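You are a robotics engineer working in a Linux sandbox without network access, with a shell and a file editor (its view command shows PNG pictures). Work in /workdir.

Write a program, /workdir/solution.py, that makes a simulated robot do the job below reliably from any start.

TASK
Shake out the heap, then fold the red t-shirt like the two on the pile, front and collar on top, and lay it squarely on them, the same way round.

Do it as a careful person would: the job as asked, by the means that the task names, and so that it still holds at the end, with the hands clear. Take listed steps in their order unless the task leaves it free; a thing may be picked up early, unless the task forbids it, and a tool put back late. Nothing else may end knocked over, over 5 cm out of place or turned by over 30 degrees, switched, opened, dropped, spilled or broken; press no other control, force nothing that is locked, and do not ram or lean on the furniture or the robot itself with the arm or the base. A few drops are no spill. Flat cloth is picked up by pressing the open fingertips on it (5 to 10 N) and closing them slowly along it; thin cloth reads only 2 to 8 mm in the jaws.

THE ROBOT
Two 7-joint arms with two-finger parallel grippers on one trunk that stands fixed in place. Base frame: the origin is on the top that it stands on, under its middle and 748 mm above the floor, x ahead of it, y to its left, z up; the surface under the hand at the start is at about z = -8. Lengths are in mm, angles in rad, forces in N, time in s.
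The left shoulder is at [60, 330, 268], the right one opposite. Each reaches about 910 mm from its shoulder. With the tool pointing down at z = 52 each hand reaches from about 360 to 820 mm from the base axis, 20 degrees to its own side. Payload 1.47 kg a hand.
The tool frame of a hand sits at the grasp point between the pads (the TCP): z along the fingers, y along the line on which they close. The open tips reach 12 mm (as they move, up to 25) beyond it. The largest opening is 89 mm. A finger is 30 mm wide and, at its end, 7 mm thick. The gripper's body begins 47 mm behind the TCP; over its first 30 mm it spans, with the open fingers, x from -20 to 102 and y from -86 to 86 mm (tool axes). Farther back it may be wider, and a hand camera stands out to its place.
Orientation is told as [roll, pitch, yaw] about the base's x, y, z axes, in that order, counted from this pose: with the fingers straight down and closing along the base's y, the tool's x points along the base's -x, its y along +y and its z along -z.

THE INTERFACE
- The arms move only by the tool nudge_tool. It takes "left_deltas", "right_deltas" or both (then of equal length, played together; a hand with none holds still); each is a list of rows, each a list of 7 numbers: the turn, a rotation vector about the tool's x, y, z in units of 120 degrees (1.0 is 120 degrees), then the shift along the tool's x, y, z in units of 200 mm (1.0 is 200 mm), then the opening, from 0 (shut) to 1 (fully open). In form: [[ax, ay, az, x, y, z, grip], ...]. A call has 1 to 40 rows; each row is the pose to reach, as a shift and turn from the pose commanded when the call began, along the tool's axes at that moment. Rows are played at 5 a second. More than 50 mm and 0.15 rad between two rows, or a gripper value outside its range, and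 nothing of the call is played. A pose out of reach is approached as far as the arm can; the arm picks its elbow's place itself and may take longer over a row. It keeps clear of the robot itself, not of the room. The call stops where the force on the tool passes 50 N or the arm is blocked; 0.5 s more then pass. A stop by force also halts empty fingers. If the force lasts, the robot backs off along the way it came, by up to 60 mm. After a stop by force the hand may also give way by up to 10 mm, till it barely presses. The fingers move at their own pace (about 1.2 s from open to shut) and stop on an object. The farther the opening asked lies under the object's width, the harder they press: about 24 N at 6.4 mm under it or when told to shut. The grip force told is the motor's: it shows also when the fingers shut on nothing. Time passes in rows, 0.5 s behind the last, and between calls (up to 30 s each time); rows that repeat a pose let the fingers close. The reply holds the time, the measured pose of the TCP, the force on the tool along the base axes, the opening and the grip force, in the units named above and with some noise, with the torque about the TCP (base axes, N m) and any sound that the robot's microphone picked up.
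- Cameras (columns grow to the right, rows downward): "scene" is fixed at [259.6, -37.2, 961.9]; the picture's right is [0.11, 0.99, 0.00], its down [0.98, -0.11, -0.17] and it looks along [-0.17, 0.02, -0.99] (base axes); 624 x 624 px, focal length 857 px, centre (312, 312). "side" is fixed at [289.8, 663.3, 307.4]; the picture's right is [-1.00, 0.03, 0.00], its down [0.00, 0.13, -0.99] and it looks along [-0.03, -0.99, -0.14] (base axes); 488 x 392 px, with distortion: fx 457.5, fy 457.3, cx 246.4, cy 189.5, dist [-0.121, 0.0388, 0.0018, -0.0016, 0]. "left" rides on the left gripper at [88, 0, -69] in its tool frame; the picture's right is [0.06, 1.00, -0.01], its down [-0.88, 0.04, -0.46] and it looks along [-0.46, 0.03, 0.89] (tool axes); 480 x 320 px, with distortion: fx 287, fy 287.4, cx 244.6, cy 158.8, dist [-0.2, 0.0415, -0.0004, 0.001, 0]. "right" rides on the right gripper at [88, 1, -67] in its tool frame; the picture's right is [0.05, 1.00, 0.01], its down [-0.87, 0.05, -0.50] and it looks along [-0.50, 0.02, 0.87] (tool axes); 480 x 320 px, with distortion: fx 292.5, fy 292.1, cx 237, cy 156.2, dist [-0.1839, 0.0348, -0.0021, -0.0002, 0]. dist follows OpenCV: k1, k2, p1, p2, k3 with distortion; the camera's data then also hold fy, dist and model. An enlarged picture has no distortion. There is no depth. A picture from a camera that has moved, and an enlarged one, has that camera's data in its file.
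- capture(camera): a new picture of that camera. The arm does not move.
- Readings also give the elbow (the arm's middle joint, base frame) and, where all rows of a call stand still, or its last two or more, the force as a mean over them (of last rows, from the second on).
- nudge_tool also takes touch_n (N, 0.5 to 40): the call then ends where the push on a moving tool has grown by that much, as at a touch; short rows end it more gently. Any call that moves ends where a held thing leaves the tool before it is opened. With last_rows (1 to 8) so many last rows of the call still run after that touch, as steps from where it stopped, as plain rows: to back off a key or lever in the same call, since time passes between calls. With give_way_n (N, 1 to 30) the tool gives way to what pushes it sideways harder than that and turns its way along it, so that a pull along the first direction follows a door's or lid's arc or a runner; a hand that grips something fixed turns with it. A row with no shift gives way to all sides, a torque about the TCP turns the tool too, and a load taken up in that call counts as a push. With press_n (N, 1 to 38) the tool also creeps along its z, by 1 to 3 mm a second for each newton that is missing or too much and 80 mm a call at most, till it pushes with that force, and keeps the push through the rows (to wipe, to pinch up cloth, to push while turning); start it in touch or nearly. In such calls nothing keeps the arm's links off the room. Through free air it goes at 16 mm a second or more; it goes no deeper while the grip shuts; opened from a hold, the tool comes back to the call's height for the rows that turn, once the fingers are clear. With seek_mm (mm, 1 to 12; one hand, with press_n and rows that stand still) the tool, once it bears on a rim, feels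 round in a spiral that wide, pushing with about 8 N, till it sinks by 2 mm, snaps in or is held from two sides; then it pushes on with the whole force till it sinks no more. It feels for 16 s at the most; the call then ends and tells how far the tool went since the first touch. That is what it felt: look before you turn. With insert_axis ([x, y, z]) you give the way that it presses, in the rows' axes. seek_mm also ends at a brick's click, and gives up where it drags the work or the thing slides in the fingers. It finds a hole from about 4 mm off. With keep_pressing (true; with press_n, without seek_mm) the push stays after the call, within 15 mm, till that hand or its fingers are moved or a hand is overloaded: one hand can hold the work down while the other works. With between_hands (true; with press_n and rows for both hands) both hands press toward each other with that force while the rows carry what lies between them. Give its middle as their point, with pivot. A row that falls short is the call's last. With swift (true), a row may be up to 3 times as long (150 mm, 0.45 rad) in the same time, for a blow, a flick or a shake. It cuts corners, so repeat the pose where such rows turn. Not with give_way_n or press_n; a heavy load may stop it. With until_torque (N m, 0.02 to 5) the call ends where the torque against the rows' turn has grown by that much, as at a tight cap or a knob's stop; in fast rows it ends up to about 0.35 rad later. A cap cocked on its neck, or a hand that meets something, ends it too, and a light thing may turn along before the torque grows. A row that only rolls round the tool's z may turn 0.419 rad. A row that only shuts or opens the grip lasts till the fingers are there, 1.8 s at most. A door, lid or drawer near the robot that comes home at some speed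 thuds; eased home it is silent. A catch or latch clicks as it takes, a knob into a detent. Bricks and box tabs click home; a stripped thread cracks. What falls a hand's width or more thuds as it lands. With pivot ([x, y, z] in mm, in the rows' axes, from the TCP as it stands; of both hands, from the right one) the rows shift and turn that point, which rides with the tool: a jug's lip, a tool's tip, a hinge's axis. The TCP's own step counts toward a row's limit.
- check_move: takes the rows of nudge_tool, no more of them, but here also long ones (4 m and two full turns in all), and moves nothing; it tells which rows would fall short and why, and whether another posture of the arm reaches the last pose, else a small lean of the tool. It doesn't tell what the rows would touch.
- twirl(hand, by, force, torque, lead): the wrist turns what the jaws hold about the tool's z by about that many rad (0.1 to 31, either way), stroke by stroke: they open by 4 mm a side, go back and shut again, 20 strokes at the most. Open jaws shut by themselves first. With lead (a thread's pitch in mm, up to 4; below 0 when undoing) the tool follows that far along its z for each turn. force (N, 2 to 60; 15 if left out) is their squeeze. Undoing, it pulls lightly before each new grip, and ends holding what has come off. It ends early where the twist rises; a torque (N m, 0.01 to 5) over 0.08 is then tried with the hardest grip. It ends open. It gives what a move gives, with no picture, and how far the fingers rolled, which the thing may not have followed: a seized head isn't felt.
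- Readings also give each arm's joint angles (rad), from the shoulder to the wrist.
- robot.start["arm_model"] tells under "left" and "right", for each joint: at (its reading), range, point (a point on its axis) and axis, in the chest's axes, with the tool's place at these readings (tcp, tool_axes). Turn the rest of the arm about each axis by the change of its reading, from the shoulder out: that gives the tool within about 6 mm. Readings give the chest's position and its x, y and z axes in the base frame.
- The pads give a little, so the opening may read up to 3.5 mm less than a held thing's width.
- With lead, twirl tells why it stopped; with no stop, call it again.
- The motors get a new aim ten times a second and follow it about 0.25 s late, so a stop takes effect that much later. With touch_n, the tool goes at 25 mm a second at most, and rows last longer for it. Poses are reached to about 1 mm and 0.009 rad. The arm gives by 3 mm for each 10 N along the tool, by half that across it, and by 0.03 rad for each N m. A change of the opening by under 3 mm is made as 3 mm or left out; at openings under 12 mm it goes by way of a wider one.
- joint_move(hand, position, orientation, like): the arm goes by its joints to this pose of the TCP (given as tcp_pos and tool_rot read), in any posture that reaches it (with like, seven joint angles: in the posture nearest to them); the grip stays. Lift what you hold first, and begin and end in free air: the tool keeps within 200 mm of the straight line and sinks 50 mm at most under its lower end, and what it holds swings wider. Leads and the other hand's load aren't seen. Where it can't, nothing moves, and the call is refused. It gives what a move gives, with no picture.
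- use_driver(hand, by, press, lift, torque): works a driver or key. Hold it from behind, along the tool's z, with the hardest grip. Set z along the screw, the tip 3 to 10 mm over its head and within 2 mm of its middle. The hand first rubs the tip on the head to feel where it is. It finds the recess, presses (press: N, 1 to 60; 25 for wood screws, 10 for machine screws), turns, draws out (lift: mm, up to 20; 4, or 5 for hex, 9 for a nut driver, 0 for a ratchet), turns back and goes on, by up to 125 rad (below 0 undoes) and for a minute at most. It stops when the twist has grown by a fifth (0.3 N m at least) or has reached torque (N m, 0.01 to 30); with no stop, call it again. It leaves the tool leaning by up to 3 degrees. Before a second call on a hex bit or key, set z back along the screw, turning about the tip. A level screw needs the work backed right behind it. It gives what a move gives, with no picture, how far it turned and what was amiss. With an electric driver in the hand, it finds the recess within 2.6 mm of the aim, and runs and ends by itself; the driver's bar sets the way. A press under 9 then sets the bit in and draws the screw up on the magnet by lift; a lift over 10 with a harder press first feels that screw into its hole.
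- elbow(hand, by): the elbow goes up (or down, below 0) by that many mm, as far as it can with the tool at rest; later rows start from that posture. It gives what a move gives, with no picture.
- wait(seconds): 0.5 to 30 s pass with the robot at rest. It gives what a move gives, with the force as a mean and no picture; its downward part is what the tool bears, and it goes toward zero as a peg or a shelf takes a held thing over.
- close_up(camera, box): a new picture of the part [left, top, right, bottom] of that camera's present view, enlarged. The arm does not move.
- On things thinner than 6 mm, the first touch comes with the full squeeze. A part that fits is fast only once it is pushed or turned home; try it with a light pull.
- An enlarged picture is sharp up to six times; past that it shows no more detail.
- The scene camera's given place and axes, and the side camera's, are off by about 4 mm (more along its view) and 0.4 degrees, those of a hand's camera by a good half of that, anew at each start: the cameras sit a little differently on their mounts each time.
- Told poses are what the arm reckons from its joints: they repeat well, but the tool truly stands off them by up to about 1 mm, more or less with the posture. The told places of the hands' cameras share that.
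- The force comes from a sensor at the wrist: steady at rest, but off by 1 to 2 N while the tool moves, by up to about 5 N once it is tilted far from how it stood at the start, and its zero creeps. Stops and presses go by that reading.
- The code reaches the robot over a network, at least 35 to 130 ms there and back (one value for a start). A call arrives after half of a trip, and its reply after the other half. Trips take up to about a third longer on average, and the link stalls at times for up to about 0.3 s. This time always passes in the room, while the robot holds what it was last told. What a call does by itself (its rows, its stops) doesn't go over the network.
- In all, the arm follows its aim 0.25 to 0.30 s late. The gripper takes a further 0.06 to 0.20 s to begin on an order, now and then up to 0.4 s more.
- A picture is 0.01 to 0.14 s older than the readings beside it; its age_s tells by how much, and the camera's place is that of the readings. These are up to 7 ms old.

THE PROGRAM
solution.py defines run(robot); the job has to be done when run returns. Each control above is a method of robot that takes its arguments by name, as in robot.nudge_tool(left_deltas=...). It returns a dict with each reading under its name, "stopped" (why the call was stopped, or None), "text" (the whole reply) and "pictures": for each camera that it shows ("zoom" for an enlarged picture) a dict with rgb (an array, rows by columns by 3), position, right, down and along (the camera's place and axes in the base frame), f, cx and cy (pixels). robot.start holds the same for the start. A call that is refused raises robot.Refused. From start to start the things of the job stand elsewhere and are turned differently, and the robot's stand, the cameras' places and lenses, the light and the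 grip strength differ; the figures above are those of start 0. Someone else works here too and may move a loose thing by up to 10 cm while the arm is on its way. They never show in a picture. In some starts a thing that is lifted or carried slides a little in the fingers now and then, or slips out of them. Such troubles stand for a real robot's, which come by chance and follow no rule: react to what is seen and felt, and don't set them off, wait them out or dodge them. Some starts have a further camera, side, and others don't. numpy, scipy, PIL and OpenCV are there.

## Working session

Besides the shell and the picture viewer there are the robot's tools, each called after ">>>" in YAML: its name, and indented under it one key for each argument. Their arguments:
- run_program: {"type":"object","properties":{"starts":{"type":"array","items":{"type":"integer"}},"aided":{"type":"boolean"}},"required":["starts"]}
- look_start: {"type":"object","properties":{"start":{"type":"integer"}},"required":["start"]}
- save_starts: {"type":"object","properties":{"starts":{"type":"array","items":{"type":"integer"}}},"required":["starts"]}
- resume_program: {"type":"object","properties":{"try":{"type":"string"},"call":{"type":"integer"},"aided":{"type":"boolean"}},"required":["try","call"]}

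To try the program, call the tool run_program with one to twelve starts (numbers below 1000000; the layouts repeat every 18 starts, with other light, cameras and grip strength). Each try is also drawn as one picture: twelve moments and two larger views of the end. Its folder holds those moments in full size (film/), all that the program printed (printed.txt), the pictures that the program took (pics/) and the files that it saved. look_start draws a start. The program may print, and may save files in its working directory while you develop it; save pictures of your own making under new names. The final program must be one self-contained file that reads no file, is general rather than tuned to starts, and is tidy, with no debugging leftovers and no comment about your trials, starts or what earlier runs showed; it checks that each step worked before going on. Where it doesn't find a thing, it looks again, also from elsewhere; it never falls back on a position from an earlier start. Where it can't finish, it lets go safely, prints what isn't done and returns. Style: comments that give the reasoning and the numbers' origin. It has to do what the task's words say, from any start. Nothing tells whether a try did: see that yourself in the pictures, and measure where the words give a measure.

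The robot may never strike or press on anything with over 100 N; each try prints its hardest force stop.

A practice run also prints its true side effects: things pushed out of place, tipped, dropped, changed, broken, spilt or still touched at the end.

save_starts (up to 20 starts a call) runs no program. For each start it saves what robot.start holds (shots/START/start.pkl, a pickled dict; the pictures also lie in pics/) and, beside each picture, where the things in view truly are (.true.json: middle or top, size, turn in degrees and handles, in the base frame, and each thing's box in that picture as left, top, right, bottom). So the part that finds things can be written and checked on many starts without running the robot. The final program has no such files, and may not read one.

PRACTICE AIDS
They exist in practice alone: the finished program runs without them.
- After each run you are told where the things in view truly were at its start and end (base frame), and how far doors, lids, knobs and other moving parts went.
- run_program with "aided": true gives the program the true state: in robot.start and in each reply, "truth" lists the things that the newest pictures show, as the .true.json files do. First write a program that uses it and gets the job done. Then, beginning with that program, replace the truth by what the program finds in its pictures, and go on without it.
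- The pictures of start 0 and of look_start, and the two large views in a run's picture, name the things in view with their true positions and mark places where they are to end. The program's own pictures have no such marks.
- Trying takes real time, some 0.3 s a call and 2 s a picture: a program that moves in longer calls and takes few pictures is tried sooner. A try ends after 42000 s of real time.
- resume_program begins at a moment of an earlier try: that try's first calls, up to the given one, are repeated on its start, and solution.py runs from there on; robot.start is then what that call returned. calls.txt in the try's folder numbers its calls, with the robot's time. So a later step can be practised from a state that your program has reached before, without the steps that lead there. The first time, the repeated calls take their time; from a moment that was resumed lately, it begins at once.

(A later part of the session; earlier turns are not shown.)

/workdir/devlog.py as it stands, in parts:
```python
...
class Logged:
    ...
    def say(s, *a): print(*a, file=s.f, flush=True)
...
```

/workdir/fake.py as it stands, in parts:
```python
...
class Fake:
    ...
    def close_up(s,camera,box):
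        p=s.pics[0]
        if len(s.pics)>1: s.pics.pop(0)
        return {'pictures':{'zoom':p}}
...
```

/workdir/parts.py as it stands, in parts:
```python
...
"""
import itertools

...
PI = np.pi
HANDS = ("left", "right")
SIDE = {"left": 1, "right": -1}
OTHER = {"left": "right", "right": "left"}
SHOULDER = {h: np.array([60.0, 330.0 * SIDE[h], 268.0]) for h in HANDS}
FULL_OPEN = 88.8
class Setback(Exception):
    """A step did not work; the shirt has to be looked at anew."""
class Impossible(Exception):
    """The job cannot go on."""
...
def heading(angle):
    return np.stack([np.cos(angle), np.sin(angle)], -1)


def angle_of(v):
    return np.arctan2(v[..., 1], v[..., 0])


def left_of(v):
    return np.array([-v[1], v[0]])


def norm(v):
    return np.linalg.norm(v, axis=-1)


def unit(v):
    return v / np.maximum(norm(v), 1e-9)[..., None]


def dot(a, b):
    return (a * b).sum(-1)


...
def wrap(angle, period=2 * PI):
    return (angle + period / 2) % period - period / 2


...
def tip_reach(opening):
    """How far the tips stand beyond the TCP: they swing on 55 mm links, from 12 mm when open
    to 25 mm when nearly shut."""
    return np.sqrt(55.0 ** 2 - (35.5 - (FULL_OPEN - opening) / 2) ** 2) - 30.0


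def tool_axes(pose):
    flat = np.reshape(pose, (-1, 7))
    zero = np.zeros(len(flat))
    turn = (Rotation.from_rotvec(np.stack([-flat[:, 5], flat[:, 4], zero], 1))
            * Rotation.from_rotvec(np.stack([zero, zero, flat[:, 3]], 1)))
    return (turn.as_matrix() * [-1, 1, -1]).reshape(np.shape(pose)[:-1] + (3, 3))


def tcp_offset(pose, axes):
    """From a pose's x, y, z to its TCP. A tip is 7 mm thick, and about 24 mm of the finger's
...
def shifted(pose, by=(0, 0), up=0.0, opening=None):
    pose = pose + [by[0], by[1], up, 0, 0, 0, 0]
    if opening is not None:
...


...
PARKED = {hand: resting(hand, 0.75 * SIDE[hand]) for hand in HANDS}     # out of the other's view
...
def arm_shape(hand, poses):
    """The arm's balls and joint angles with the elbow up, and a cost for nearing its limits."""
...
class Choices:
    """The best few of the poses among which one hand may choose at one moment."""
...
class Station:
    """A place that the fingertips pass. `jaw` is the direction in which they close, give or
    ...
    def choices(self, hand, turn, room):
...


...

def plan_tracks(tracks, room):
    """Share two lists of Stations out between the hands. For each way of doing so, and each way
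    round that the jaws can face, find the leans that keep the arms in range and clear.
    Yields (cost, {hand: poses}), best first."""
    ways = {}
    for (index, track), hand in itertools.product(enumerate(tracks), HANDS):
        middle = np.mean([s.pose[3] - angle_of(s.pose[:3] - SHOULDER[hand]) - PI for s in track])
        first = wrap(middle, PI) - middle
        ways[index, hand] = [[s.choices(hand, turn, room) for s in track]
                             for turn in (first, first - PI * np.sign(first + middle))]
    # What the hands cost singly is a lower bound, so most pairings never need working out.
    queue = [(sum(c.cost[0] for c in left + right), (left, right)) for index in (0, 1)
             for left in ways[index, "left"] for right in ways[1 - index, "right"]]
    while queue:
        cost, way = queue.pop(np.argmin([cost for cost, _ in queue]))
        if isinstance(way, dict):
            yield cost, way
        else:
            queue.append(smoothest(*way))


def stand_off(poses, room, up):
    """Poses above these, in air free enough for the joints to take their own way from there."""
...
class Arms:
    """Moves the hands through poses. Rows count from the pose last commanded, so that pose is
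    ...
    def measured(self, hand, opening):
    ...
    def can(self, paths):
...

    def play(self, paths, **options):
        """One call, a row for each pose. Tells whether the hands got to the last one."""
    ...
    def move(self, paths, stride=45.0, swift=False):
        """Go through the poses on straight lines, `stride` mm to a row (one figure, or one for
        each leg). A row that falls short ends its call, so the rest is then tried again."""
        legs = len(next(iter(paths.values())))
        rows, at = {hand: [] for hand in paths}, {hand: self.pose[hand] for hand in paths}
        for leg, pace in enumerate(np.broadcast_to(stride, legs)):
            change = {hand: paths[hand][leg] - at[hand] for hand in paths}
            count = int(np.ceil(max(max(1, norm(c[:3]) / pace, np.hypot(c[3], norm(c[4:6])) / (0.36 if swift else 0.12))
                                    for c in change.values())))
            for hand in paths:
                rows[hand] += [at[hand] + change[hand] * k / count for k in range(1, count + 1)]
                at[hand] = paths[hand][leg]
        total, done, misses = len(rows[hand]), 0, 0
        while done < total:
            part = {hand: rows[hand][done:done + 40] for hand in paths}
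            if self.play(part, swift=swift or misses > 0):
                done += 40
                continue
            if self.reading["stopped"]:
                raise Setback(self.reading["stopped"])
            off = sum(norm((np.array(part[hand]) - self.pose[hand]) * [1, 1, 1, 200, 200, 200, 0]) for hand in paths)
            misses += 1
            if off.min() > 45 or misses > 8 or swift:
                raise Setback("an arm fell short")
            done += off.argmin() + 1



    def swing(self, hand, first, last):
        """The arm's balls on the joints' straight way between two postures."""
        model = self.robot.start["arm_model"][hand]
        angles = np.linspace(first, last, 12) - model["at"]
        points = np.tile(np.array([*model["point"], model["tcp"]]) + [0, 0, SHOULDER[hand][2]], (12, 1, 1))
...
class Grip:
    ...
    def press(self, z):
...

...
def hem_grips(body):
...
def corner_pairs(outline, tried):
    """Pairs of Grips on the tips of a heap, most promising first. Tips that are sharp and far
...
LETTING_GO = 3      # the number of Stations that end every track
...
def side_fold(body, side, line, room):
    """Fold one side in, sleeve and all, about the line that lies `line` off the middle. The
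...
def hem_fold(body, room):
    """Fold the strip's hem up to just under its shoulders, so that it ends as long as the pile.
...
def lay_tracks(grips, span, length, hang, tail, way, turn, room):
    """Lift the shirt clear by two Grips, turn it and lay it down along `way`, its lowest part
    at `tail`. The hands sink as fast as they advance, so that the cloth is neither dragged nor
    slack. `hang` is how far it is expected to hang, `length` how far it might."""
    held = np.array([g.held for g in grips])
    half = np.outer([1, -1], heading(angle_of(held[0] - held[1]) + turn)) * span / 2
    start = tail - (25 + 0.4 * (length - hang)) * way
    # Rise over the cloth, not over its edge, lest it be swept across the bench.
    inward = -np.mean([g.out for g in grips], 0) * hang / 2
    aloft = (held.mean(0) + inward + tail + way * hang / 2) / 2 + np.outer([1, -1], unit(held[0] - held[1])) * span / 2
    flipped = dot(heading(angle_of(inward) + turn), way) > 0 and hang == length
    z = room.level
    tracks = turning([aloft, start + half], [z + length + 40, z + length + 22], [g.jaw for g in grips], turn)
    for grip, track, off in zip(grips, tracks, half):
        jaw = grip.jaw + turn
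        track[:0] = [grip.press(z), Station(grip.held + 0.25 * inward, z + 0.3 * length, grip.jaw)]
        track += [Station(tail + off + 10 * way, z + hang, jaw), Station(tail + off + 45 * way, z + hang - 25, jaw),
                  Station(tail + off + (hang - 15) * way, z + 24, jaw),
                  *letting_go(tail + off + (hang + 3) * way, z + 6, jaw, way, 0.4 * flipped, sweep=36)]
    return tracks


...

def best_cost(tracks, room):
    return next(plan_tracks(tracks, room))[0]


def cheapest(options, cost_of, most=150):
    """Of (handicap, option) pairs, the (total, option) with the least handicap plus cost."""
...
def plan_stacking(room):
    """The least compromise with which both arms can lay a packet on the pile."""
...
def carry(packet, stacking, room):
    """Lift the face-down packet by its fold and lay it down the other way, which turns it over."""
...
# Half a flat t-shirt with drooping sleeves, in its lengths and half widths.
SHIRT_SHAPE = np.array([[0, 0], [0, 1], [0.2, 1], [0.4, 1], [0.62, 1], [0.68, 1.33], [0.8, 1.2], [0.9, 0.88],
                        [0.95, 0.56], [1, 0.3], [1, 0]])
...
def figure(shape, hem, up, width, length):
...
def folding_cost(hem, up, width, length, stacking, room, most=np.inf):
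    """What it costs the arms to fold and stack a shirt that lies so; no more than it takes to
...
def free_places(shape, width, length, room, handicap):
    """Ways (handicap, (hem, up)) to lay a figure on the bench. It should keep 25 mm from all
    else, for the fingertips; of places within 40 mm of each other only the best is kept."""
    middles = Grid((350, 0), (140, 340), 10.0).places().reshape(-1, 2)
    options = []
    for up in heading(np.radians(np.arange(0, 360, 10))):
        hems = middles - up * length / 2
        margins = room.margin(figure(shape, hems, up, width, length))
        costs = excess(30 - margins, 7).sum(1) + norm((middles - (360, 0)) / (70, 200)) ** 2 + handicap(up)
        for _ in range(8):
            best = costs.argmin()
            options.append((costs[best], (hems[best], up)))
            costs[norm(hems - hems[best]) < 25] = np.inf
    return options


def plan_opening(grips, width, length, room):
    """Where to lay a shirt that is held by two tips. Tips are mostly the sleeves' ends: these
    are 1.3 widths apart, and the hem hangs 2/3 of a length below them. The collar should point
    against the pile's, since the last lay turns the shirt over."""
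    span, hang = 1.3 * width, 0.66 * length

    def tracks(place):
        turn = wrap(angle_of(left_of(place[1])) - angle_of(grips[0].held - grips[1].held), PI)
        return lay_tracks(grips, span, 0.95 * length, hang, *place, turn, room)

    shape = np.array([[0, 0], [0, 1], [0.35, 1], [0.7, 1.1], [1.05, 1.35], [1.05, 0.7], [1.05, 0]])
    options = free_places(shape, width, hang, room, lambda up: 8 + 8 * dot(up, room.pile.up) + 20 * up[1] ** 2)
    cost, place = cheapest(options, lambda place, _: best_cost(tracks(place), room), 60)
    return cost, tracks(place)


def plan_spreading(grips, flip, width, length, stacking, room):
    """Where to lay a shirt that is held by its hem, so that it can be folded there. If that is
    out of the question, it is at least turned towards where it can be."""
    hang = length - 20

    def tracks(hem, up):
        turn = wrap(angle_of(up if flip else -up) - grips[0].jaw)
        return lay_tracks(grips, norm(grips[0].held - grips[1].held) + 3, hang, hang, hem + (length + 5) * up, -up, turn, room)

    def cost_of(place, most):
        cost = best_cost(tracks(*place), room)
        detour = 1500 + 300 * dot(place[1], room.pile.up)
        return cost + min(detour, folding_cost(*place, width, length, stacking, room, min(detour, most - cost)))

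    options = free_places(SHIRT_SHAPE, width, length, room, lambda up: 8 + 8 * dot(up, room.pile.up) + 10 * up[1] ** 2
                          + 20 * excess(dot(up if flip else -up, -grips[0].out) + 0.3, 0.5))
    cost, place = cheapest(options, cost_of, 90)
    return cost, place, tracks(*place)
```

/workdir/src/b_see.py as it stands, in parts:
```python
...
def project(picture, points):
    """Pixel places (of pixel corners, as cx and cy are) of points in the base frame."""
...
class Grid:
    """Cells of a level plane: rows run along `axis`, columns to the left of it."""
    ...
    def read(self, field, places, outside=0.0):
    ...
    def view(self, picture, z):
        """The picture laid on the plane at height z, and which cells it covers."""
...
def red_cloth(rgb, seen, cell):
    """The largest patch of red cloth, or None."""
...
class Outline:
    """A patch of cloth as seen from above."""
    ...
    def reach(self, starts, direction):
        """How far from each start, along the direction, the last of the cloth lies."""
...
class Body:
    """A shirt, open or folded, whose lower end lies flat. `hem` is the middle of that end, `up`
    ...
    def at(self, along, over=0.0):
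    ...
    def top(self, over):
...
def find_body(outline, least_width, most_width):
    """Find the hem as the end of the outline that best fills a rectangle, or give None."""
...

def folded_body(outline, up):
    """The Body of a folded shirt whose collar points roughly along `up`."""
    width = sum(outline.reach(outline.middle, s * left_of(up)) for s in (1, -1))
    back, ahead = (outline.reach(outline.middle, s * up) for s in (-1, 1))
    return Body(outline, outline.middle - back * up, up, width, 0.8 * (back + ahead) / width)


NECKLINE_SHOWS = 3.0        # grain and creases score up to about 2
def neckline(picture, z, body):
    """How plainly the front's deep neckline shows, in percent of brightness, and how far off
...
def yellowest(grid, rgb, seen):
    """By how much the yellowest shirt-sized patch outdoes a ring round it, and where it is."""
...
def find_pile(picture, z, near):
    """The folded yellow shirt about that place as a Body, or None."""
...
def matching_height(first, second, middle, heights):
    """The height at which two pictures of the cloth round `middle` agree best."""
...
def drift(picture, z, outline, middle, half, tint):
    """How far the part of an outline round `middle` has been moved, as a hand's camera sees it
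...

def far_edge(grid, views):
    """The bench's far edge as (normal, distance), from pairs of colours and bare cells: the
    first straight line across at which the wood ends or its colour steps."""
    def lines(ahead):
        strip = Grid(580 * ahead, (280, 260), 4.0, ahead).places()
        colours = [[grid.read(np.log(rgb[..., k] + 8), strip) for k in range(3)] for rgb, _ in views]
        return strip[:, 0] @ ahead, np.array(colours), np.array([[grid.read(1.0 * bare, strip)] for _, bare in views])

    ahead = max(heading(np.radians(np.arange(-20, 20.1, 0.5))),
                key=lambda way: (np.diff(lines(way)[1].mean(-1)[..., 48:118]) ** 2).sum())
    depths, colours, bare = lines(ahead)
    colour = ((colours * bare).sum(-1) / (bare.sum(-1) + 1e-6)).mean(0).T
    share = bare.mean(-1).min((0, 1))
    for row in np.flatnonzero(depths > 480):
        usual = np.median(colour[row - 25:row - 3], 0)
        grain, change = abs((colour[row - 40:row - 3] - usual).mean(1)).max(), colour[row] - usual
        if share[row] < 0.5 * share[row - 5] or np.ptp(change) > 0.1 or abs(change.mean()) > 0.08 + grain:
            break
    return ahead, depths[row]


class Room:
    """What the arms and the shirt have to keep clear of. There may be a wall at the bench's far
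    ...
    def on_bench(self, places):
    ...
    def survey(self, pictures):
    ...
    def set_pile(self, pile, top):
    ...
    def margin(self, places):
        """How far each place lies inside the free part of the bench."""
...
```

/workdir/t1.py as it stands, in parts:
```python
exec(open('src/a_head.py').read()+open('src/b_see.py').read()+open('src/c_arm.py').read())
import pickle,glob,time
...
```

View /workdir/tmp/a.png

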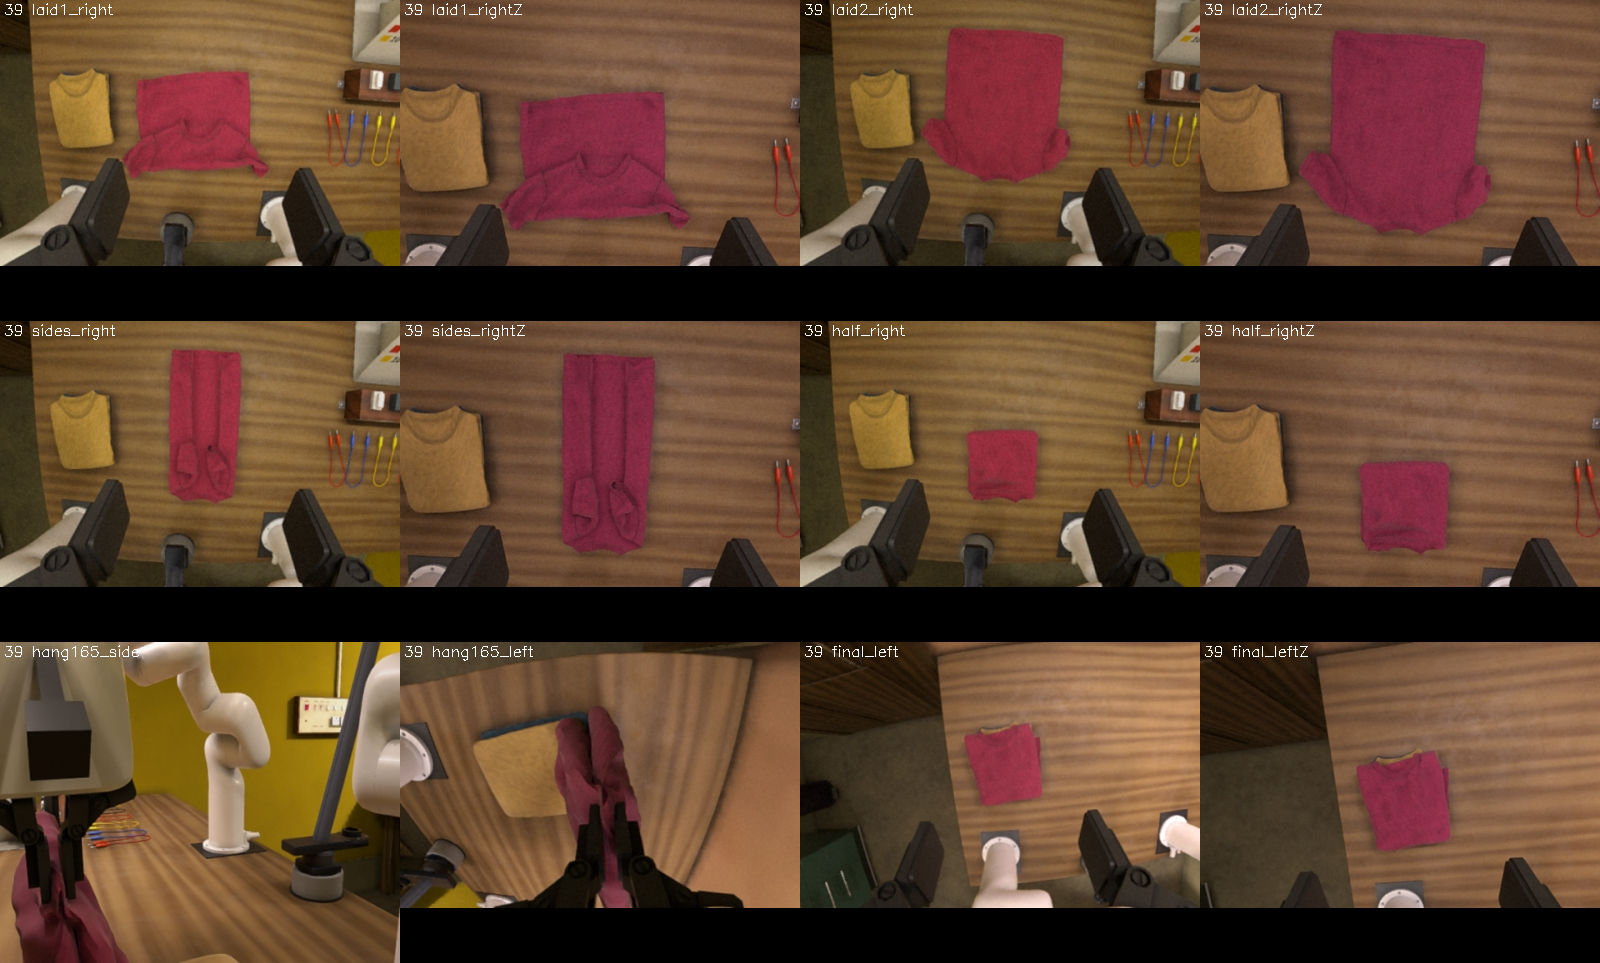

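```bash
cd /workdir && cat > src/e_job.py <<'EOF'
# ---------------------------------------------------------------- looking

class Eyes:
    """Looks straight down with a hand's camera: seen so, the height of the cloth hardly shifts
    its outline, and these cameras are the best calibrated ones."""

    def __init__(self, robot, arms, room):
        self.robot, self.arms, self.room = robot, arms, room
        self.mounts = {}
        for hand in HANDS:
            picture, axes = self.capture(hand), tool_axes(arms.pose[hand])
            self.mounts[hand] = ((picture["position"] - np.array(robot.start[hand + "_tcp_pos"])) @ axes,
                                 picture["along"] @ axes)

    def capture(self, hand):
        self.hand, self.picture = hand, self.robot.capture(camera=hand)["pictures"][hand]
        return self.picture

    def view_pose(self, hand, middle, height, yaw):
        """The fingers fill the picture's lower corners, so `middle` is put 0.09 rad above its centre."""
        eye, gaze = self.mounts[hand]
        pose = np.array([0, 0, 0, yaw, 0, 0, FULL_OPEN])
        slant = (tool_axes(pose) @ gaze)[:2]
        pose[4:6] = np.arcsin(norm(slant)) * unit(slant)
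        axes = tool_axes(pose)
        pose[:3] = [*(middle + 0.09 * height * heading(yaw)), height] - axes @ eye - tcp_offset(pose, axes)
        return pose

    def look(self, middle, height):
        views = {}
        for hand in HANDS:
            way = middle - SHOULDER[hand][:2]
            options = list(itertools.product((0, 50, 100), angle_of(way) + np.arange(0.3, 6, 0.25)))
            poses = np.array([self.view_pose(hand, middle, height - lower, yaw) for lower, yaw in options])
            views[hand] = Choices(hand, poses, np.array(options)[:, 0] / 15 + norm(way) / 1000, self.room, spare=30)
        hand = min(HANDS, key=lambda h: views[h].cost[0])
        self.arms.open_wide()
        self.arms.reach({hand: views[hand].poses[0], OTHER[hand]: PARKED[OTHER[hand]]})
        return self.capture(hand)

    def enlarge(self, places, z, margin):
        """A close-up, within the last picture, of these places and `margin` mm round them."""
        picture = self.picture
        pixels = project(picture, np.column_stack([places, np.full(len(places), z)]))
        size = np.array(picture["rgb"].shape[1::-1])
        need = np.ptp(pixels, axis=0) + 2 * margin * picture["f"] / (picture["position"][2] - z)
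        half = size * min((need / size).max(), 0.95) / 2
        middle = np.clip((pixels.min(0) + pixels.max(0)) / 2, half, size - half)
        box = np.concatenate([middle - half, middle + half]).round().astype(int).tolist()
        return self.robot.close_up(camera=self.hand, box=box)["pictures"]["zoom"]

    def overviews(self):
        """Ever more pictures of the bench: first of its middle, then from either side."""
        self.arms.open_wide()
        self.arms.reach({h: self.view_pose(h, np.array([375, 210 * SIDE[h]]), 700, PI) for h in HANDS})
        pictures = [self.capture(hand) for hand in HANDS]
        yield pictures
        for place in ((280, 560), (280, -560), (300, 0)):
            pictures.append(self.look(np.array(place, float), 620))
            yield pictures

    def red_in(self, picture, z, grid):
        rgb, seen = grid.view(picture, z)
        mask = red_cloth(rgb, seen & self.room.on_bench(grid.places()), grid.cell)
        # Even a tight heap covers more than a hand's span squared.
        return Outline(grid, mask) if mask is not None and mask.sum() * grid.cell ** 2 > 120 ** 2 else None

    def shirt_places(self, guess):
        if guess is not None:
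            yield guess
        for pictures in self.overviews():
            found = [self.red_in(picture, self.room.level + 20, self.room.grid) for picture in pictures[-2:]]
            if any(found):
                yield max(filter(None, found), key=lambda outline: outline.area).middle

    def shirt(self, guess, z, height):
        """The red shirt's outline, taken to lie at height z."""
        for place in self.shirt_places(guess):
            for _ in range(3):
                rough = self.red_in(self.look(place, height), z, Grid(place, 480, 3.0))
                if rough is None:
                    break
                if norm(rough.middle - place) < 55:
                    return self.red_in(self.enlarge(rough.edge, z, 45), z, Grid(rough.middle, 350)) or rough
                place = rough.middle
        raise Impossible("the red shirt is nowhere to be seen")

    def yellow_place(self, pictures):
        grid, found = self.room.grid, []
        for picture in pictures:
            rgb, seen = grid.view(picture, self.room.level + 30)
            found.append(yellowest(grid, rgb, seen & self.room.on_bench(grid.places())))
        lead, place = max(found, key=lambda item: item[0])
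        return place if lead > 8 else None      # the grain of wood leads by a few grey levels

    def pile(self, place, top=None):
        """The pile's top shirt and its height, or None. The outline is that of the shirt's
        rounded sides, 8 mm under its top. Two folded shirts are about 35 mm high."""
        z = self.room.level + 35 if top is None else top
        for _ in range(2):
            self.look(place, 500)
            picture = self.enlarge([place], z, 185)
            pile = find_pile(picture, z - 8, place)
            if pile is None or norm(pile.outline.middle - place) < 40:
                break
            place = pile.outline.middle
        if pile is not None and top is None:
            hand = self.hand
            self.arms.move({hand: [shifted(self.arms.pose[hand], 140 * unit((330, 0) - place + (0, 150 * SIDE[hand])))]})
            self.capture(hand)
            z = matching_height(picture, self.enlarge([place], z, 185), pile.outline.middle, z + np.arange(-20, 31))
            pile = find_pile(picture, z - 8, pile.outline.middle)
        return pile and (pile, z)


# ---------------------------------------------------------------- handling the cloth

class Missed(Setback):
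    """Nothing was picked up, so the shirt lies much as it did."""


class Hands:
    """Carries out pairs of tracks."""

    def __init__(self, arms, eyes, room):
        self.arms, self.eyes, self.room = arms, eyes, room

    def holding(self):
        """Pinched cloth reads 2 mm or more, empty jaws 0."""
        return [hand for hand in HANDS if self.arms.pose[hand][6] == 0 and self.arms.width(hand) > 0.9]

    def touch_bench(self, shirt_middle):
        """The bench's height, felt at a bare place. The robot stands within about 1 cm of it."""
        room, arms = self.room, self.arms
        places = Grid((390, 0), (120, 480), 20.0).places().reshape(-1, 2)
        clear = np.minimum(room.margin(places), norm(places - shirt_middle) - 200)
        place = places[(np.minimum(clear, 90) - abs(norm(abs(places) - SHOULDER["left"][:2]) - 370) / 10).argmax()]
        hand = "left" if place[1] > 0 else "right"
        pose = np.array([*place, 20, PI + angle_of(place - SHOULDER[hand][:2]), 0, 0, 40])
        pose = Choices(hand, pose + np.outer(np.linspace(-2.4, 2.4, 9), np.eye(7)[3]), 0.0, room, spare=40).poses[0]
        arms.reach({hand: shifted(pose, up=130), OTHER[hand]: PARKED[OTHER[hand]]})
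        arms.move({hand: [pose]})
        if arms.play({hand: [shifted(pose, up=-1.5 * k) for k in range(1, 36)]}, touch_n=3):
            raise Impossible("the bench's top was not felt")
        level = arms.pose[hand][2]
        arms.move({hand: [shifted(pose, up=130)]})
        return level

    def approach(self, tracks):
        """Bring the hands over their first Stations, in a way that lets them reach all others."""
        for cost, plan in itertools.islice(plan_tracks(tracks, self.room), 4):
            say('plan', round(cost), {h: p[[0, -3]].round(2).tolist() for h, p in plan.items()})  #D
            if cost < UNSAFE:
                first = {hand: poses[0] for hand, poses in plan.items()}
                self.arms.reach(stand_off(first, self.room, 140))
                if self.arms.can(plan):
                    self.arms.move({hand: [shifted(pose, up=75)] for hand, pose in first.items()}, 25)
                    return plan
        raise Setback("the arms cannot do that where the shirt lies")

    def pinch(self, outline, grips, tracks):
        """Press the open fingertips on the cloth and close them along it. Gives the plan."""
        arms, plan = self.arms, self.approach(tracks)
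        for hand in HANDS:
            moved = drift(self.eyes.capture(hand), plan[hand][0][2] + 6, outline, plan[hand][0][:2], 70, redness)
            say('drift', moved)  #D
            continue  #D
            if norm(moved) > 15:
                raise Missed("the shirt has been moved")
        arms.move({hand: [shifted(poses[0], up=20), shifted(poses[0], up=4)] for hand, poses in plan.items()})
        rows = {}
        for hand, pose in arms.pose.items():
            grip = min(grips, key=lambda g: norm(g.middle - pose[:2]))
            rows[hand] = [shifted(pose, (grip.held - grip.middle) * k, opening=grip.opening * (1 - k))
                          for k in (0, 0, 0, 0, 0.25, 0.5, 0.75, 1, 1)]
        if not arms.play(rows, press_n=7) or len(self.holding()) < 2:
            raise Missed("a pinch came up empty")
        return plan

    def follow(self, plan, first, last, stride):
        self.arms.move({hand: poses[first:last] for hand, poses in plan.items()}, stride)
        if len(self.holding()) < 2:
            raise Setback("the shirt slipped out of the fingers")

    def travel(self, plan, first, last, period):
        """Carry hanging cloth in a whole number of its swings (`period` rows), so that it ends still."""
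        way = max(norm(np.diff(poses[first - 1:last, :3], axis=0)).sum() for poses in plan.values())
        self.follow(plan, first, last, max(way, 1) / (period * np.ceil(max(way, 1) / (36 * period))))

    def stretch(self, most):
        """Draw the hands apart until the cloth is taut, then ease it. Gives their distance."""
        arms = self.arms
        apart = arms.pose["left"][:2] - arms.pose["right"][:2]
        steps = np.linspace(0, (most - norm(apart)) / 2, 21)[1:]
        arms.play({h: [shifted(arms.pose[h], SIDE[h] * unit(apart) * step) for step in steps] for h in HANDS}, touch_n=4)
        arms.move({h: [shifted(arms.pose[h], -SIDE[h] * unit(apart) * 10)] for h in HANDS})
        return norm(arms.pose["left"][:2] - arms.pose["right"][:2])

    def shake(self):
        self.arms.move({h: [shifted(self.arms.pose[h], up=up) for up in (70, 0, 70, 0)] for h in HANDS}, 140, swift=True)

    def release(self, plan):
        """The fingers take about 0.6 s to open, so the first three rows are short."""
        paths = {}
        for hand, (*_, down, swept, risen) in plan.items():
            way = unit(swept[:2] - down[:2])
            paths[hand] = [shifted(down, way * by, opening=share * swept[6]) for by, share in ((3, 0.6), (8, 1), (16, 1))]
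            paths[hand] += [swept, risen]
        self.arms.move(paths)
        self.withdraw()

    def withdraw(self):
        arms = self.arms
        up = np.clip(self.room.level + 170 - min(pose[2] for pose in arms.pose.values()), 0, 120)
        arms.move({hand: [pose] for hand, pose in stand_off(arms.pose, self.room, up).items()})

    def let_go(self, place):
        """After a setback: lower what is held over a free place, open the fingers and rise."""
        arms, held = self.arms, self.holding()
        lifted = [hand for hand in held if arms.pose[hand][2] > self.room.level + 30]
        with contextlib.suppress(Setback, arms.robot.Refused):
            if lifted:
                by = place - np.mean([arms.pose[hand][:2] for hand in HANDS], 0)
                down = self.room.level + 35 - min(pose[2] for pose in arms.pose.values())
                arms.move({h: [shifted(pose, by), shifted(pose, by, down)] for h, pose in arms.pose.items()}, 30)
        with contextlib.suppress(Setback, arms.robot.Refused):
            arms.move({h: [shifted(pose, up=up, opening=max(pose[6], 36)) for up in (2, 2, 60)]
                       for h, pose in arms.pose.items()})
            self.withdraw()


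# ---------------------------------------------------------------- the job

class Job:
    """The steps of the task. Each begins with a look, which also checks the step before it."""

    def __init__(self, robot):
        self.room = Room()
        self.arms = Arms(robot, self.room)
        self.eyes = Eyes(robot, self.arms, self.room)
        self.hands = Hands(self.arms, self.eyes, self.room)
        self.place = None           # where the shirt is thought to lie
        self.stacking = None        # how it is to go on the pile
        self.shaken = False

    def get_bearings(self):
        room, eyes = self.room, self.eyes
        for pictures in eyes.overviews():
            room.survey(pictures)
            heaps = [eyes.red_in(picture, 20, room.grid) for picture in pictures]
            place = eyes.yellow_place(pictures[-2:])
            pile = eyes.pile(place) if any(heaps) and place is not None else None
            if pile:
                break
        else:
            raise Impossible("the heap and the pile were not both found")
        room.set_pile(*pile)
        self.place = max(filter(None, heaps), key=lambda outline: outline.area).middle
        room.level = self.hands.touch_bench(self.place)
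        cost, self.stacking = plan_stacking(room)
        say('room', room.level, room.depth, 'pile', room.pile.outline.middle, np.degrees(angle_of(room.pile.up)), room.pile.width, room.pile.length, room.pile_top, 'stacking', cost, self.stacking)  #D
        # A t-shirt is folded to a little over half its width, and in half lengthwise.
        self.width, self.length = 1.8 * room.pile.width, 1.97 * room.pile.length

    def see(self, thickness=4, height=650):
        outline = self.eyes.shirt(self.place, self.room.level + thickness, height)
        self.place = outline.middle
        return outline

    def persist(self, step, *arguments):
        """A step whose pinch missed is begun anew."""
        for _ in range(4):
            try:
                return step(*arguments)
            except Missed as miss:
                print(f"Trying again: {miss}.")
                self.hands.let_go(self.place)
        raise Setback("the cloth could not be pinched")

    def shake_out(self, outline, tried):
        """Lift the heap by two tips, draw it taut, shake it and lay it out. Gives where the tips end."""
        room, hands = self.room, self.hands
        for grips in corner_pairs(outline, tried)[:8]:
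            cost, place = plan_opening(grips, 1.3 * self.width, self.width, self.length, room)
            if cost < AWKWARD:
                break
        apart = norm(grips[0].held - grips[1].held)
        say('opening', cost, place, apart)  #D
        plan = hands.pinch(outline, grips, opening_tracks(grips, 1.3 * self.width, self.width, self.length, place, room))
        hands.follow(plan, 1, 3, 45)
        span = hands.stretch(1.7 * self.width)
        say('span', span)  #D
        hands.shake()
        self.shaken = True
        if abs(span / self.width - 1.3) > 0.12:
            place = plan_opening(grips, span, self.width, self.length, room, plan)[1]
        plan = next(plan_tracks(opening_tracks(grips, span, self.width, self.length, place, room), room, plan))[1]
        self.lay(plan)
        return [poses[-LETTING_GO, :2] for poses in plan.values()]

    def lay(self, plan):
        self.hands.travel(plan, 3, -LETTING_GO - 3, 5.45)       # a hanging shirt swings once in 1.1 s
        self.place = np.mean([poses[[-LETTING_GO - 3, -LETTING_GO], :2] for poses in plan.values()], (0, 1))
        self.hands.follow(plan, -LETTING_GO - 3, 1 - LETTING_GO, [25, 30, 40, 14])
        self.hands.release(plan)

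    def lay_by_hem(self, body, flip):
        grips = hem_grips(body)
        cost, place, tracks = plan_spreading(grips, flip, self.width, self.length, self.stacking, self.room)
        say('spreading', flip, cost, place)  #D
        plan = self.hands.pinch(body.outline, grips, tracks)
        self.hands.follow(plan, 1, 3, 45)
        self.hands.shake()
        self.shaken = True
        self.lay(plan)

    def face_up(self, body, z):
        picture = self.eyes.enlarge([body.at(body.length - 35)], z, 95)
        score, off = neckline(picture, z, body)
        say('neckline', score, off)  #D
        return score > NECKLINE_SHOWS

    def spread(self):
        """Get the shirt to lie flat and face down, at a place where it can be folded."""
        room, tried, by_hem = self.room, [], 0
        for _ in range(14):
            tag('spread')  #D
            outline = self.see()
            body = find_body(outline, 0.82 * self.width, 1.2 * self.width)
            flat = body is not None and lies_flat(body)
            face_up = flat and self.face_up(body, room.level + 4)
            say('body', body and (body.hem, body.up, body.width, body.length, body.roughness, body.top(np.linspace(-.6, .6, 13) * body.width)), flat, face_up)  #D
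            if flat:
                self.width, self.length, by_hem = body.width, body.length, 0
                cost = folding_cost(body.hem, body.up, body.width, body.length, self.stacking, room)
                say('folding cost', cost)  #D
                if self.shaken and not face_up and cost < UNSAFE:
                    return body
            try:
                if body is not None and by_hem < 3:
                    self.lay_by_hem(body, face_up)
                    by_hem += 1
                else:
                    tried, by_hem = self.shake_out(outline, tried), 0
            except Setback as setback:
                print(f"Trying again: {setback}.")
                self.hands.let_go(self.place)
        raise Impossible("the shirt would not lie flat")

    def turn_over(self, outline, grips, tracks):
        plan = self.hands.pinch(outline, grips, tracks)
        self.hands.follow(plan, 1, 1 - LETTING_GO, 32)
        self.hands.release(plan)

    def expect(self, up, width, length, thickness=4, height=650):
        """Look at the shirt, which should by now be an oblong of about that size."""
        outline = self.see(thickness, height)
        body = folded_body(outline, up, 0.8 if width < 1.1 * self.room.pile.width else 0.5)
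        say('expect', width, length, 'got', body.hem, body.up, body.width, body.length, body.roughness, overhang(body))  #D
        if abs(body.width - width) > 30 or abs(body.length - length) > 35 or body.roughness > 16:
            raise Setback("a fold did not lie as it should")
        return body

    def fold_side(self, up, side, width, narrower):
        tag('side')  #D
        body = self.expect(up, width, self.length)
        self.turn_over(body.outline, *side_fold(body, side, narrower - body.width / 2, self.room))

    def fold_hem(self, up):
        tag('strip')  #D
        body = self.expect(up, self.room.pile.width, self.length, 7)
        self.turn_over(body.outline, *hem_fold(body, self.room))
        self.place = body.at(0.75 * body.length)

    def fold(self, body):
        widths = np.linspace(body.width, self.room.pile.width, 3)
        self.persist(self.fold_side, body.up, 1, *widths[:2])
        self.persist(self.fold_side, body.up, -1, *widths[1:])
        self.persist(self.fold_hem, body.up)

    def stack(self, up):
        room, hands = self.room, self.hands
        tag('pile')  #D
        pile = self.eyes.pile(room.pile.outline.middle, room.pile_top)
        if pile:
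            room.set_pile(*pile)
        tag('packet')  #D
        packet = self.expect(up, room.pile.width, room.pile.length, 12, 500)
        plan = hands.pinch(packet.outline, *carry(packet, self.stacking, room))
        hands.follow(plan, 1, 3, 40)
        hands.travel(plan, 3, -LETTING_GO - 3, 3.9)             # the packet swings once in 0.8 s
        tag('hang')  #D
        for hand in HANDS:  #D
            say('pile drift', drift(self.eyes.capture(hand), room.pile_top - 8, room.pile.outline, room.pile.outline.middle, 170, yellowness))  #D
        hands.follow(plan, -LETTING_GO - 3, 1 - LETTING_GO, [22, 30, 36, 14])
        hands.release(plan)
        self.place = room.pile.outline.middle

    def inspect(self):
        """What is amiss with the shirt on the pile, if anything."""
        pile, z = self.room.pile, self.room.pile_top + 10
        tag('final')  #D
        body = folded_body(self.see(z - self.room.level, 500), pile.up)
        ways = np.array([pile.up, -pile.up, pile.across, -pile.across]).T
        edges = (body.outline.edge @ ways).max(0) - (pile.outline.edge @ ways).max(0)
        face_up = self.face_up(body, z)
        print('edges', edges.round(), 'size', round(body.width), round(body.length), 'turn', np.degrees(wrap(angle_of(body.up) - angle_of(pile.up))).round(), 'over', round(overhang(body)), 'rough', round(body.roughness, 1), face_up)  #D
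        if abs(edges).max() > 25:
            return "its edges are not on the pile's"
        if overhang(body) > 15:
            return "a part of it sticks out"
        return None if face_up else "its collar does not show"

    def work(self):
        self.get_bearings()
        for _ in range(3):
            try:
                body = self.spread()
                self.fold(body)
                self.persist(self.stack, body.up)
                return self.inspect()
            except Setback as setback:
                print(f"Starting over: {setback}.")
                self.hands.let_go(self.place)
                tag('failed'); self.see(); break  #D
        raise Impossible("the shirt could not be folded")


def run(robot):
    job = Job(robot)
    try:
        fault = job.work()
        print(f"The shirt is on the pile, but {fault}." if fault else "The red shirt lies folded on the pile.")
    except (Impossible, Setback, robot.Refused) as reason:
        job.hands.let_go(job.place)
        print(f"The red shirt is not folded and on the pile: {reason}.")
EOF
cat > src/z_dev.py <<'EOF'


_run = run
def run(robot):
    global say, tag
    import traceback
    r = Logged(robot); say = r.say
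    def tag(t): r.tag = t
    try: _run(r)
    except Exception:
        s = traceback.format_exc(); say(s); print(s[-300:])
    say('END', time.time() - r.t0)
EOF
cat > build.sh <<'EOF'
#!/bin/bash
# ./build.sh -> final ; ./build.sh dev [extra.py] -> with log
cd /workdir
(cat src/[a-e]_*.py; echo; echo 'def say(*a): pass'; echo 'tag = say') > parts.py
if [ "$1" = dev ]; then cat src/[a-e]_*.py $2 devlog.py src/z_dev.py > solution.py
else cat src/[a-e]_*.py | grep -v '#D$' > solution.py; fi
python3 -m py_compile solution.py && wc -l solution.py
EOF
chmod +x build.sh
python3 - <<'EOF'
import re
def sub(f,a,b):
    s=open(f).read(); assert s.count(a)==1,(f,a,s.count(a)); open(f,'w').write(s.replace(a,b))
sub('src/a_head.py','import itertools','import contextlib\nimport itertools')
sub('src/b_see.py','''def folded_body(outline, up):
    """The Body of a folded shirt whose collar points roughly along `up`."""
    width = sum(outline.reach(outline.middle, s * left_of(up)) for s in (1, -1))
    back, ahead = (outline.reach(outline.middle, s * up) for s in (-1, 1))
    return Body(outline, outline.middle - back * up, up, width, 0.8 * (back + ahead) / width)
''','''def folded_body(outline, up, straight=0.8):
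    """The Body of a shirt whose collar points roughly along `up` and whose sides are straight
    for that share of its length."""
    width = sum(outline.reach(outline.middle - 20 * up, s * left_of(up)) for s in (1, -1))
    back, ahead = (outline.reach(outline.middle, s * up) for s in (-1, 1))
    return Body(outline, outline.middle - back * up, up, width, straight * (back + ahead) / width)


def lies_flat(body):
    """An open t-shirt is 4/3 as long as wide. Its shoulders are level with each other and slope
    up to the collar's two peaks; a tuck spoils one of these."""
    peaks = np.array([body.top(s * np.linspace(0.06, 0.24, 19) * body.width).max() for s in (1, -1)])
    slopes = np.array([body.top(s * np.array([0.3, 0.4]) * body.width) for s in (1, -1)])
    return bool(body.roughness < 10 and peaks.min() > 1.28 * body.width and np.ptp(peaks) < 14
                and abs(slopes[0] - slopes[1]).max() < 25 and 12 < peaks.mean() - slopes[:, 1].mean() < 60)


def overhang(body):
    """How far anything sticks out beyond a folded shirt's sides and lower end."""
    off = body.outline.edge - body.hem
    return max((abs(off @ body.across) - body.width / 2).max(), -(off @ body.up).min())
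''')
sub('src/b_see.py','far_edge(grid, views)\n        free','far_edge(grid, views[:2])\n        free')
sub('src/c_arm.py','''def plan_tracks(tracks, room):
    """Share two lists of Stations out between the hands. For each way of doing so, and each way
    round that the jaws can face, find the leans that keep the arms in range and clear.
    Yields (cost, {hand: poses}), best first."""
    ways = {}
    for (index, track), hand in itertools.product(enumerate(tracks), HANDS):
        middle = np.mean([s.pose[3] - angle_of(s.pose[:3] - SHOULDER[hand]) - PI for s in track])
        first = wrap(middle, PI) - middle
        ways[index, hand] = [[s.choices(hand, turn, room) for s in track]
                             for turn in (first, first - PI * np.sign(first + middle))]
''','''AWKWARD, UNSAFE = 150, 900      # costs of a plan that goes up to some limits, and beyond them


def plan_tracks(tracks, room, begun=None):
    """Share two lists of Stations out between the hands. For each way of doing so, and each way
    round that the jaws can face, find the leans that keep the arms in range and clear. Once a
    plan is `begun`, only its way is left. Yields (cost, {hand: poses}), best first."""
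    ways = {}
    for (index, track), hand in itertools.product(enumerate(tracks), HANDS):
        middle = np.mean([s.pose[3] - angle_of(s.pose[:3] - SHOULDER[hand]) - PI for s in track])
        first = wrap(middle, PI) - middle
        turns = [first, first - PI * np.sign(first + middle)]
        if begun:
            change = begun[hand][0] - track[0].pose
            turns = [change[3]] if norm(change[:2]) < 1 else []
        ways[index, hand] = [[s.choices(hand, turn, room) for s in track] for turn in turns]
''')
sub('src/c_arm.py','''            done += off.argmin() + 1



''','''            done += off.argmin() + 1

    def open_wide(self):
        """Open fingers hide the least from a hand's camera."""
        if min(pose[6] for pose in self.pose.values()) < FULL_OPEN - 3:
            self.move({hand: [shifted(pose, opening=FULL_OPEN)] for hand, pose in self.pose.items()})

''')
sub('src/d_plan.py','''def best_cost(tracks, room):
    return next(plan_tracks(tracks, room))[0]''','''def best_cost(tracks, room, begun=None):
    return next(plan_tracks(tracks, room, begun))[0]''')
sub('src/d_plan.py','''        margins = room.margin(figure(shape, hems, up, width, length))
''','''        rim = figure(shape, hems, up, width, length)
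        margins = room.margin(np.hstack([rim, (rim[:, ::2] + middles[:, None]) / 2]))
''')
sub('src/d_plan.py','SHIRT_SHAPE = np.array([[0, 0], [0, 1],','SHIRT_SHAPE = np.array([[0, 0.3], [0, 1],')
s=open('src/d_plan.py').read()
a=s.index('def plan_opening'); b=s.index('def plan_spreading')
s=s[:a]+'''def opening_hang(span, width, length):
    """The wider a shirt is held, the less far it hangs: 2/3 of its length by its sleeves' ends."""
    return length * min(0.66 * 1.3 * width / span, 0.94)


def opening_tracks(grips, span, width, length, place, room):
    turn = wrap(angle_of(left_of(place[1])) - angle_of(grips[0].held - grips[1].held), PI)
    return lay_tracks(grips, span, 0.95 * length, opening_hang(span, width, length), *place, turn, room)


def plan_opening(grips, span, width, length, room, begun=None):
    """Where to lay a shirt that is held by two tips. These are mostly the sleeves' ends, so
    they should point against the pile's collar: the last lay turns the shirt over."""
    wide = max(span / width, 1.0) + 0.05
    shape = np.array([[0, 0.3], [0, 1], [0.35, 1], [0.7, 1.1], [1.05, wide], [1.05, 0.7], [1.05, 0.25]])
    options = free_places(shape, width, opening_hang(span, width, length), room,
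                          lambda up: 20 + 20 * dot(up, room.pile.up) + 20 * up[1] ** 2)
    return cheapest(options, lambda place, _: best_cost(opening_tracks(grips, span, width, length, place, room), room, begun), 60)


'''+s[b:]
open('src/d_plan.py','w').write(s)
sub('src/d_plan.py','''    aloft = (held.mean(0) + inward + tail + way * hang / 2) / 2 + np.outer([1, -1], unit(held[0] - held[1])) * span / 2
''','''    over = (held.mean(0) + inward + tail + way * hang / 2) / 2
    aloft = over + np.outer([1, -1], unit(held[0] - held[1])) * span / 2
''')
sub('src/d_plan.py','''        track[:0] = [grip.press(z), Station(grip.held + 0.25 * inward, z + 0.3 * length, grip.jaw)]
''','''        track[:0] = [grip.press(z), Station(grip.held + 0.25 * inward, z + 0.3 * length, grip.jaw),
                     Station(grip.held + over - held.mean(0), z + length + 40, grip.jaw)]
''')
sub('src/e_job.py','self.hands.travel(plan, 3, -LETTING_GO - 3, 5.45)','self.hands.travel(plan, 4, -LETTING_GO - 3, 5.45)')
EOF
./build.sh dev; grep -n "touch_n" -B6 -A6 e3.py lib0.py | head -50
```

```text
1528 solution.py
```

```bash
cd /workdir && cat > fake2.py <<'EOF'
# dry run for python errors: reaches every row, replays outlines
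import pickle,sys,numpy as np,time
from scipy.spatial.transform import Rotation as Rot
import parts as P; from parts import *; from data import D; from fake import Fake
np.set_printoptions(precision=1,suppress=True,linewidth=220)
class F2(Fake):
    def nudge_tool(s,**kw):
        l=Fake.nudge_tool(s,**kw); l['stopped']=None
        for h in HANDS:
            a=Arms.__new__(Arms); a.reading=l; l[h+'_joint angles']=list(arm_shape(h,a.measured(h,40))[1])
        if kw.get('touch_n')==3:
            l['stopped']='touch'; h=[h for h in HANDS if h+'_deltas' in kw][0]; l[h+'_tcp_pos'][2]=-3.3+tip_reach(40)
        return l
    def joint_move(s,hand,position,orientation,like):
        l=dict(s.l); l[hand+'_tcp_pos']=position; l[hand+'_tool_rot']=orientation; l[hand+'_joint angles']=like; l['stopped']=None; s.l=l; return l
    def capture(s,camera):
        s.n=getattr(s,'n',0)+1
        return {'pictures':{camera:s.start['pictures'][camera] if s.n<3 else D[3]['survey_'+camera]}}
    def close_up(s,camera,box): return {'pictures':{'zoom':D[3]['pileZ']}}
st=pickle.load(open('shots/3/start.pkl','rb'))
pics={p['tag']:p for p in pickle.load(open('runs/009_start39/pics.pkl','rb'))}
seq=[D[3]['heapZ']]+[pics[k] for k in ('laid1_rightZ','laid2_rightZ','laid2_rightZ','laid2_rightZ','sides_rightZ','half_rightZ','final_leftZ')]
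def see(self,thickness=4,height=650):
    self.eyes.look(self.place,height); k=len(seq); o=self.eyes.red_in(seq.pop(0),thickness-3,Grid([360,50],450))
    if k==4: o=Outline(o.grid,o.mask&(o.grid.places()[...,1]>-150))
    self.place=o.middle; return o
Job.see=see; P.say=lambda *a: print(*[x for x in a if not isinstance(x,dict)])
t=time.time(); run(F2(st,[])); print(time.time()-t)
EOF
python3 fake2.py 2>&1 | tail -50
```

```text
room -3.3000000000000007 736.0 pile [370.  281.7] 7.759612217943141 180.4375 222.5 15.0 stacking 14.826833779173894 ((np.float64(71.21875), np.float64(-71.21875)), 0, 0, 50)
body None False False
opening 5.637171046811099 (array([502.4, -94.9]), array([-1. , -0.2])) 175.5779607405525
plan 5
drift [0. 0.]
drift [0. 0.]
span 532.1387500000002
body (array([478.5, -27.2]), array([-1. , -0.1]), np.float64(320.81932773109247), np.float64(282.5), np.float64(5.415585039115168), array([300.5, 280.5, 282.5, 277.5, 275.5, 279.5, 282.5, 282.5, 279.5, 278.5, 276.5, 272.5, 311.5])) False False
spreading False 48.88013041890931 (array([579.8,  29.6]), array([-0.9, -0.5]))
plan 2
drift [-75. -84.]
drift [-81.  27.]
neckline 1.5674539854927452 30
body (array([602.1, -58.5]), array([-1., -0.]), np.float64(320.8333333333333), np.float64(441.5), np.float64(3.0471822320659525), array([357.5, 388.5, 400.5, 414.5, 427.5, 435.5, 428.5, 435.5, 432.5, 417.5, 404.5, 389.5, 354.5])) True False
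folding cost 47.70128283634372
expect 320.8333333333333 441.5 got [601.9 -58.7] [-1. -0.] 321.28571428571433 441.5 2.6738569919320647 73.13009756980915
plan 2
drift [57. 99.]
drift [-111.   93.]
expect 250.63541666666666 441.5 got [602.1 -25.2] [-1.  0.] 251.08333333333334 441.5 2.0607677256969947 71.03355132699646
plan 3
drift [ 24. -93.]
drift [-111.  111.]
expect 180.4375 441.5 got [602.2 -60.3] [-1. -0.] 193.76470588235293 438.5 2.9103815887476845 2.0224426354068514
plan 20
drift [108.  36.]
drift [-111.   48.]
expect 180.6875 222.5 got [380.9 -63. ] [-1. -0.] 195.0 214.5 3.1069031916827816 3.3999943281874323
plan 18
drift [0. 0.]
drift [24. -3.]
pile drift [0. 0.]
pile drift [0. 0.]
neckline 7.949345395322684 -3
edges [-18.  20.  21.  10.] size 200 224 turn -3.0 over 10 rough 7.7 True
The red shirt lies folded on the pile.
52.10373544692993
```

```bash
cd /workdir
./build.sh dev
```

```text
1528 solution.py
```

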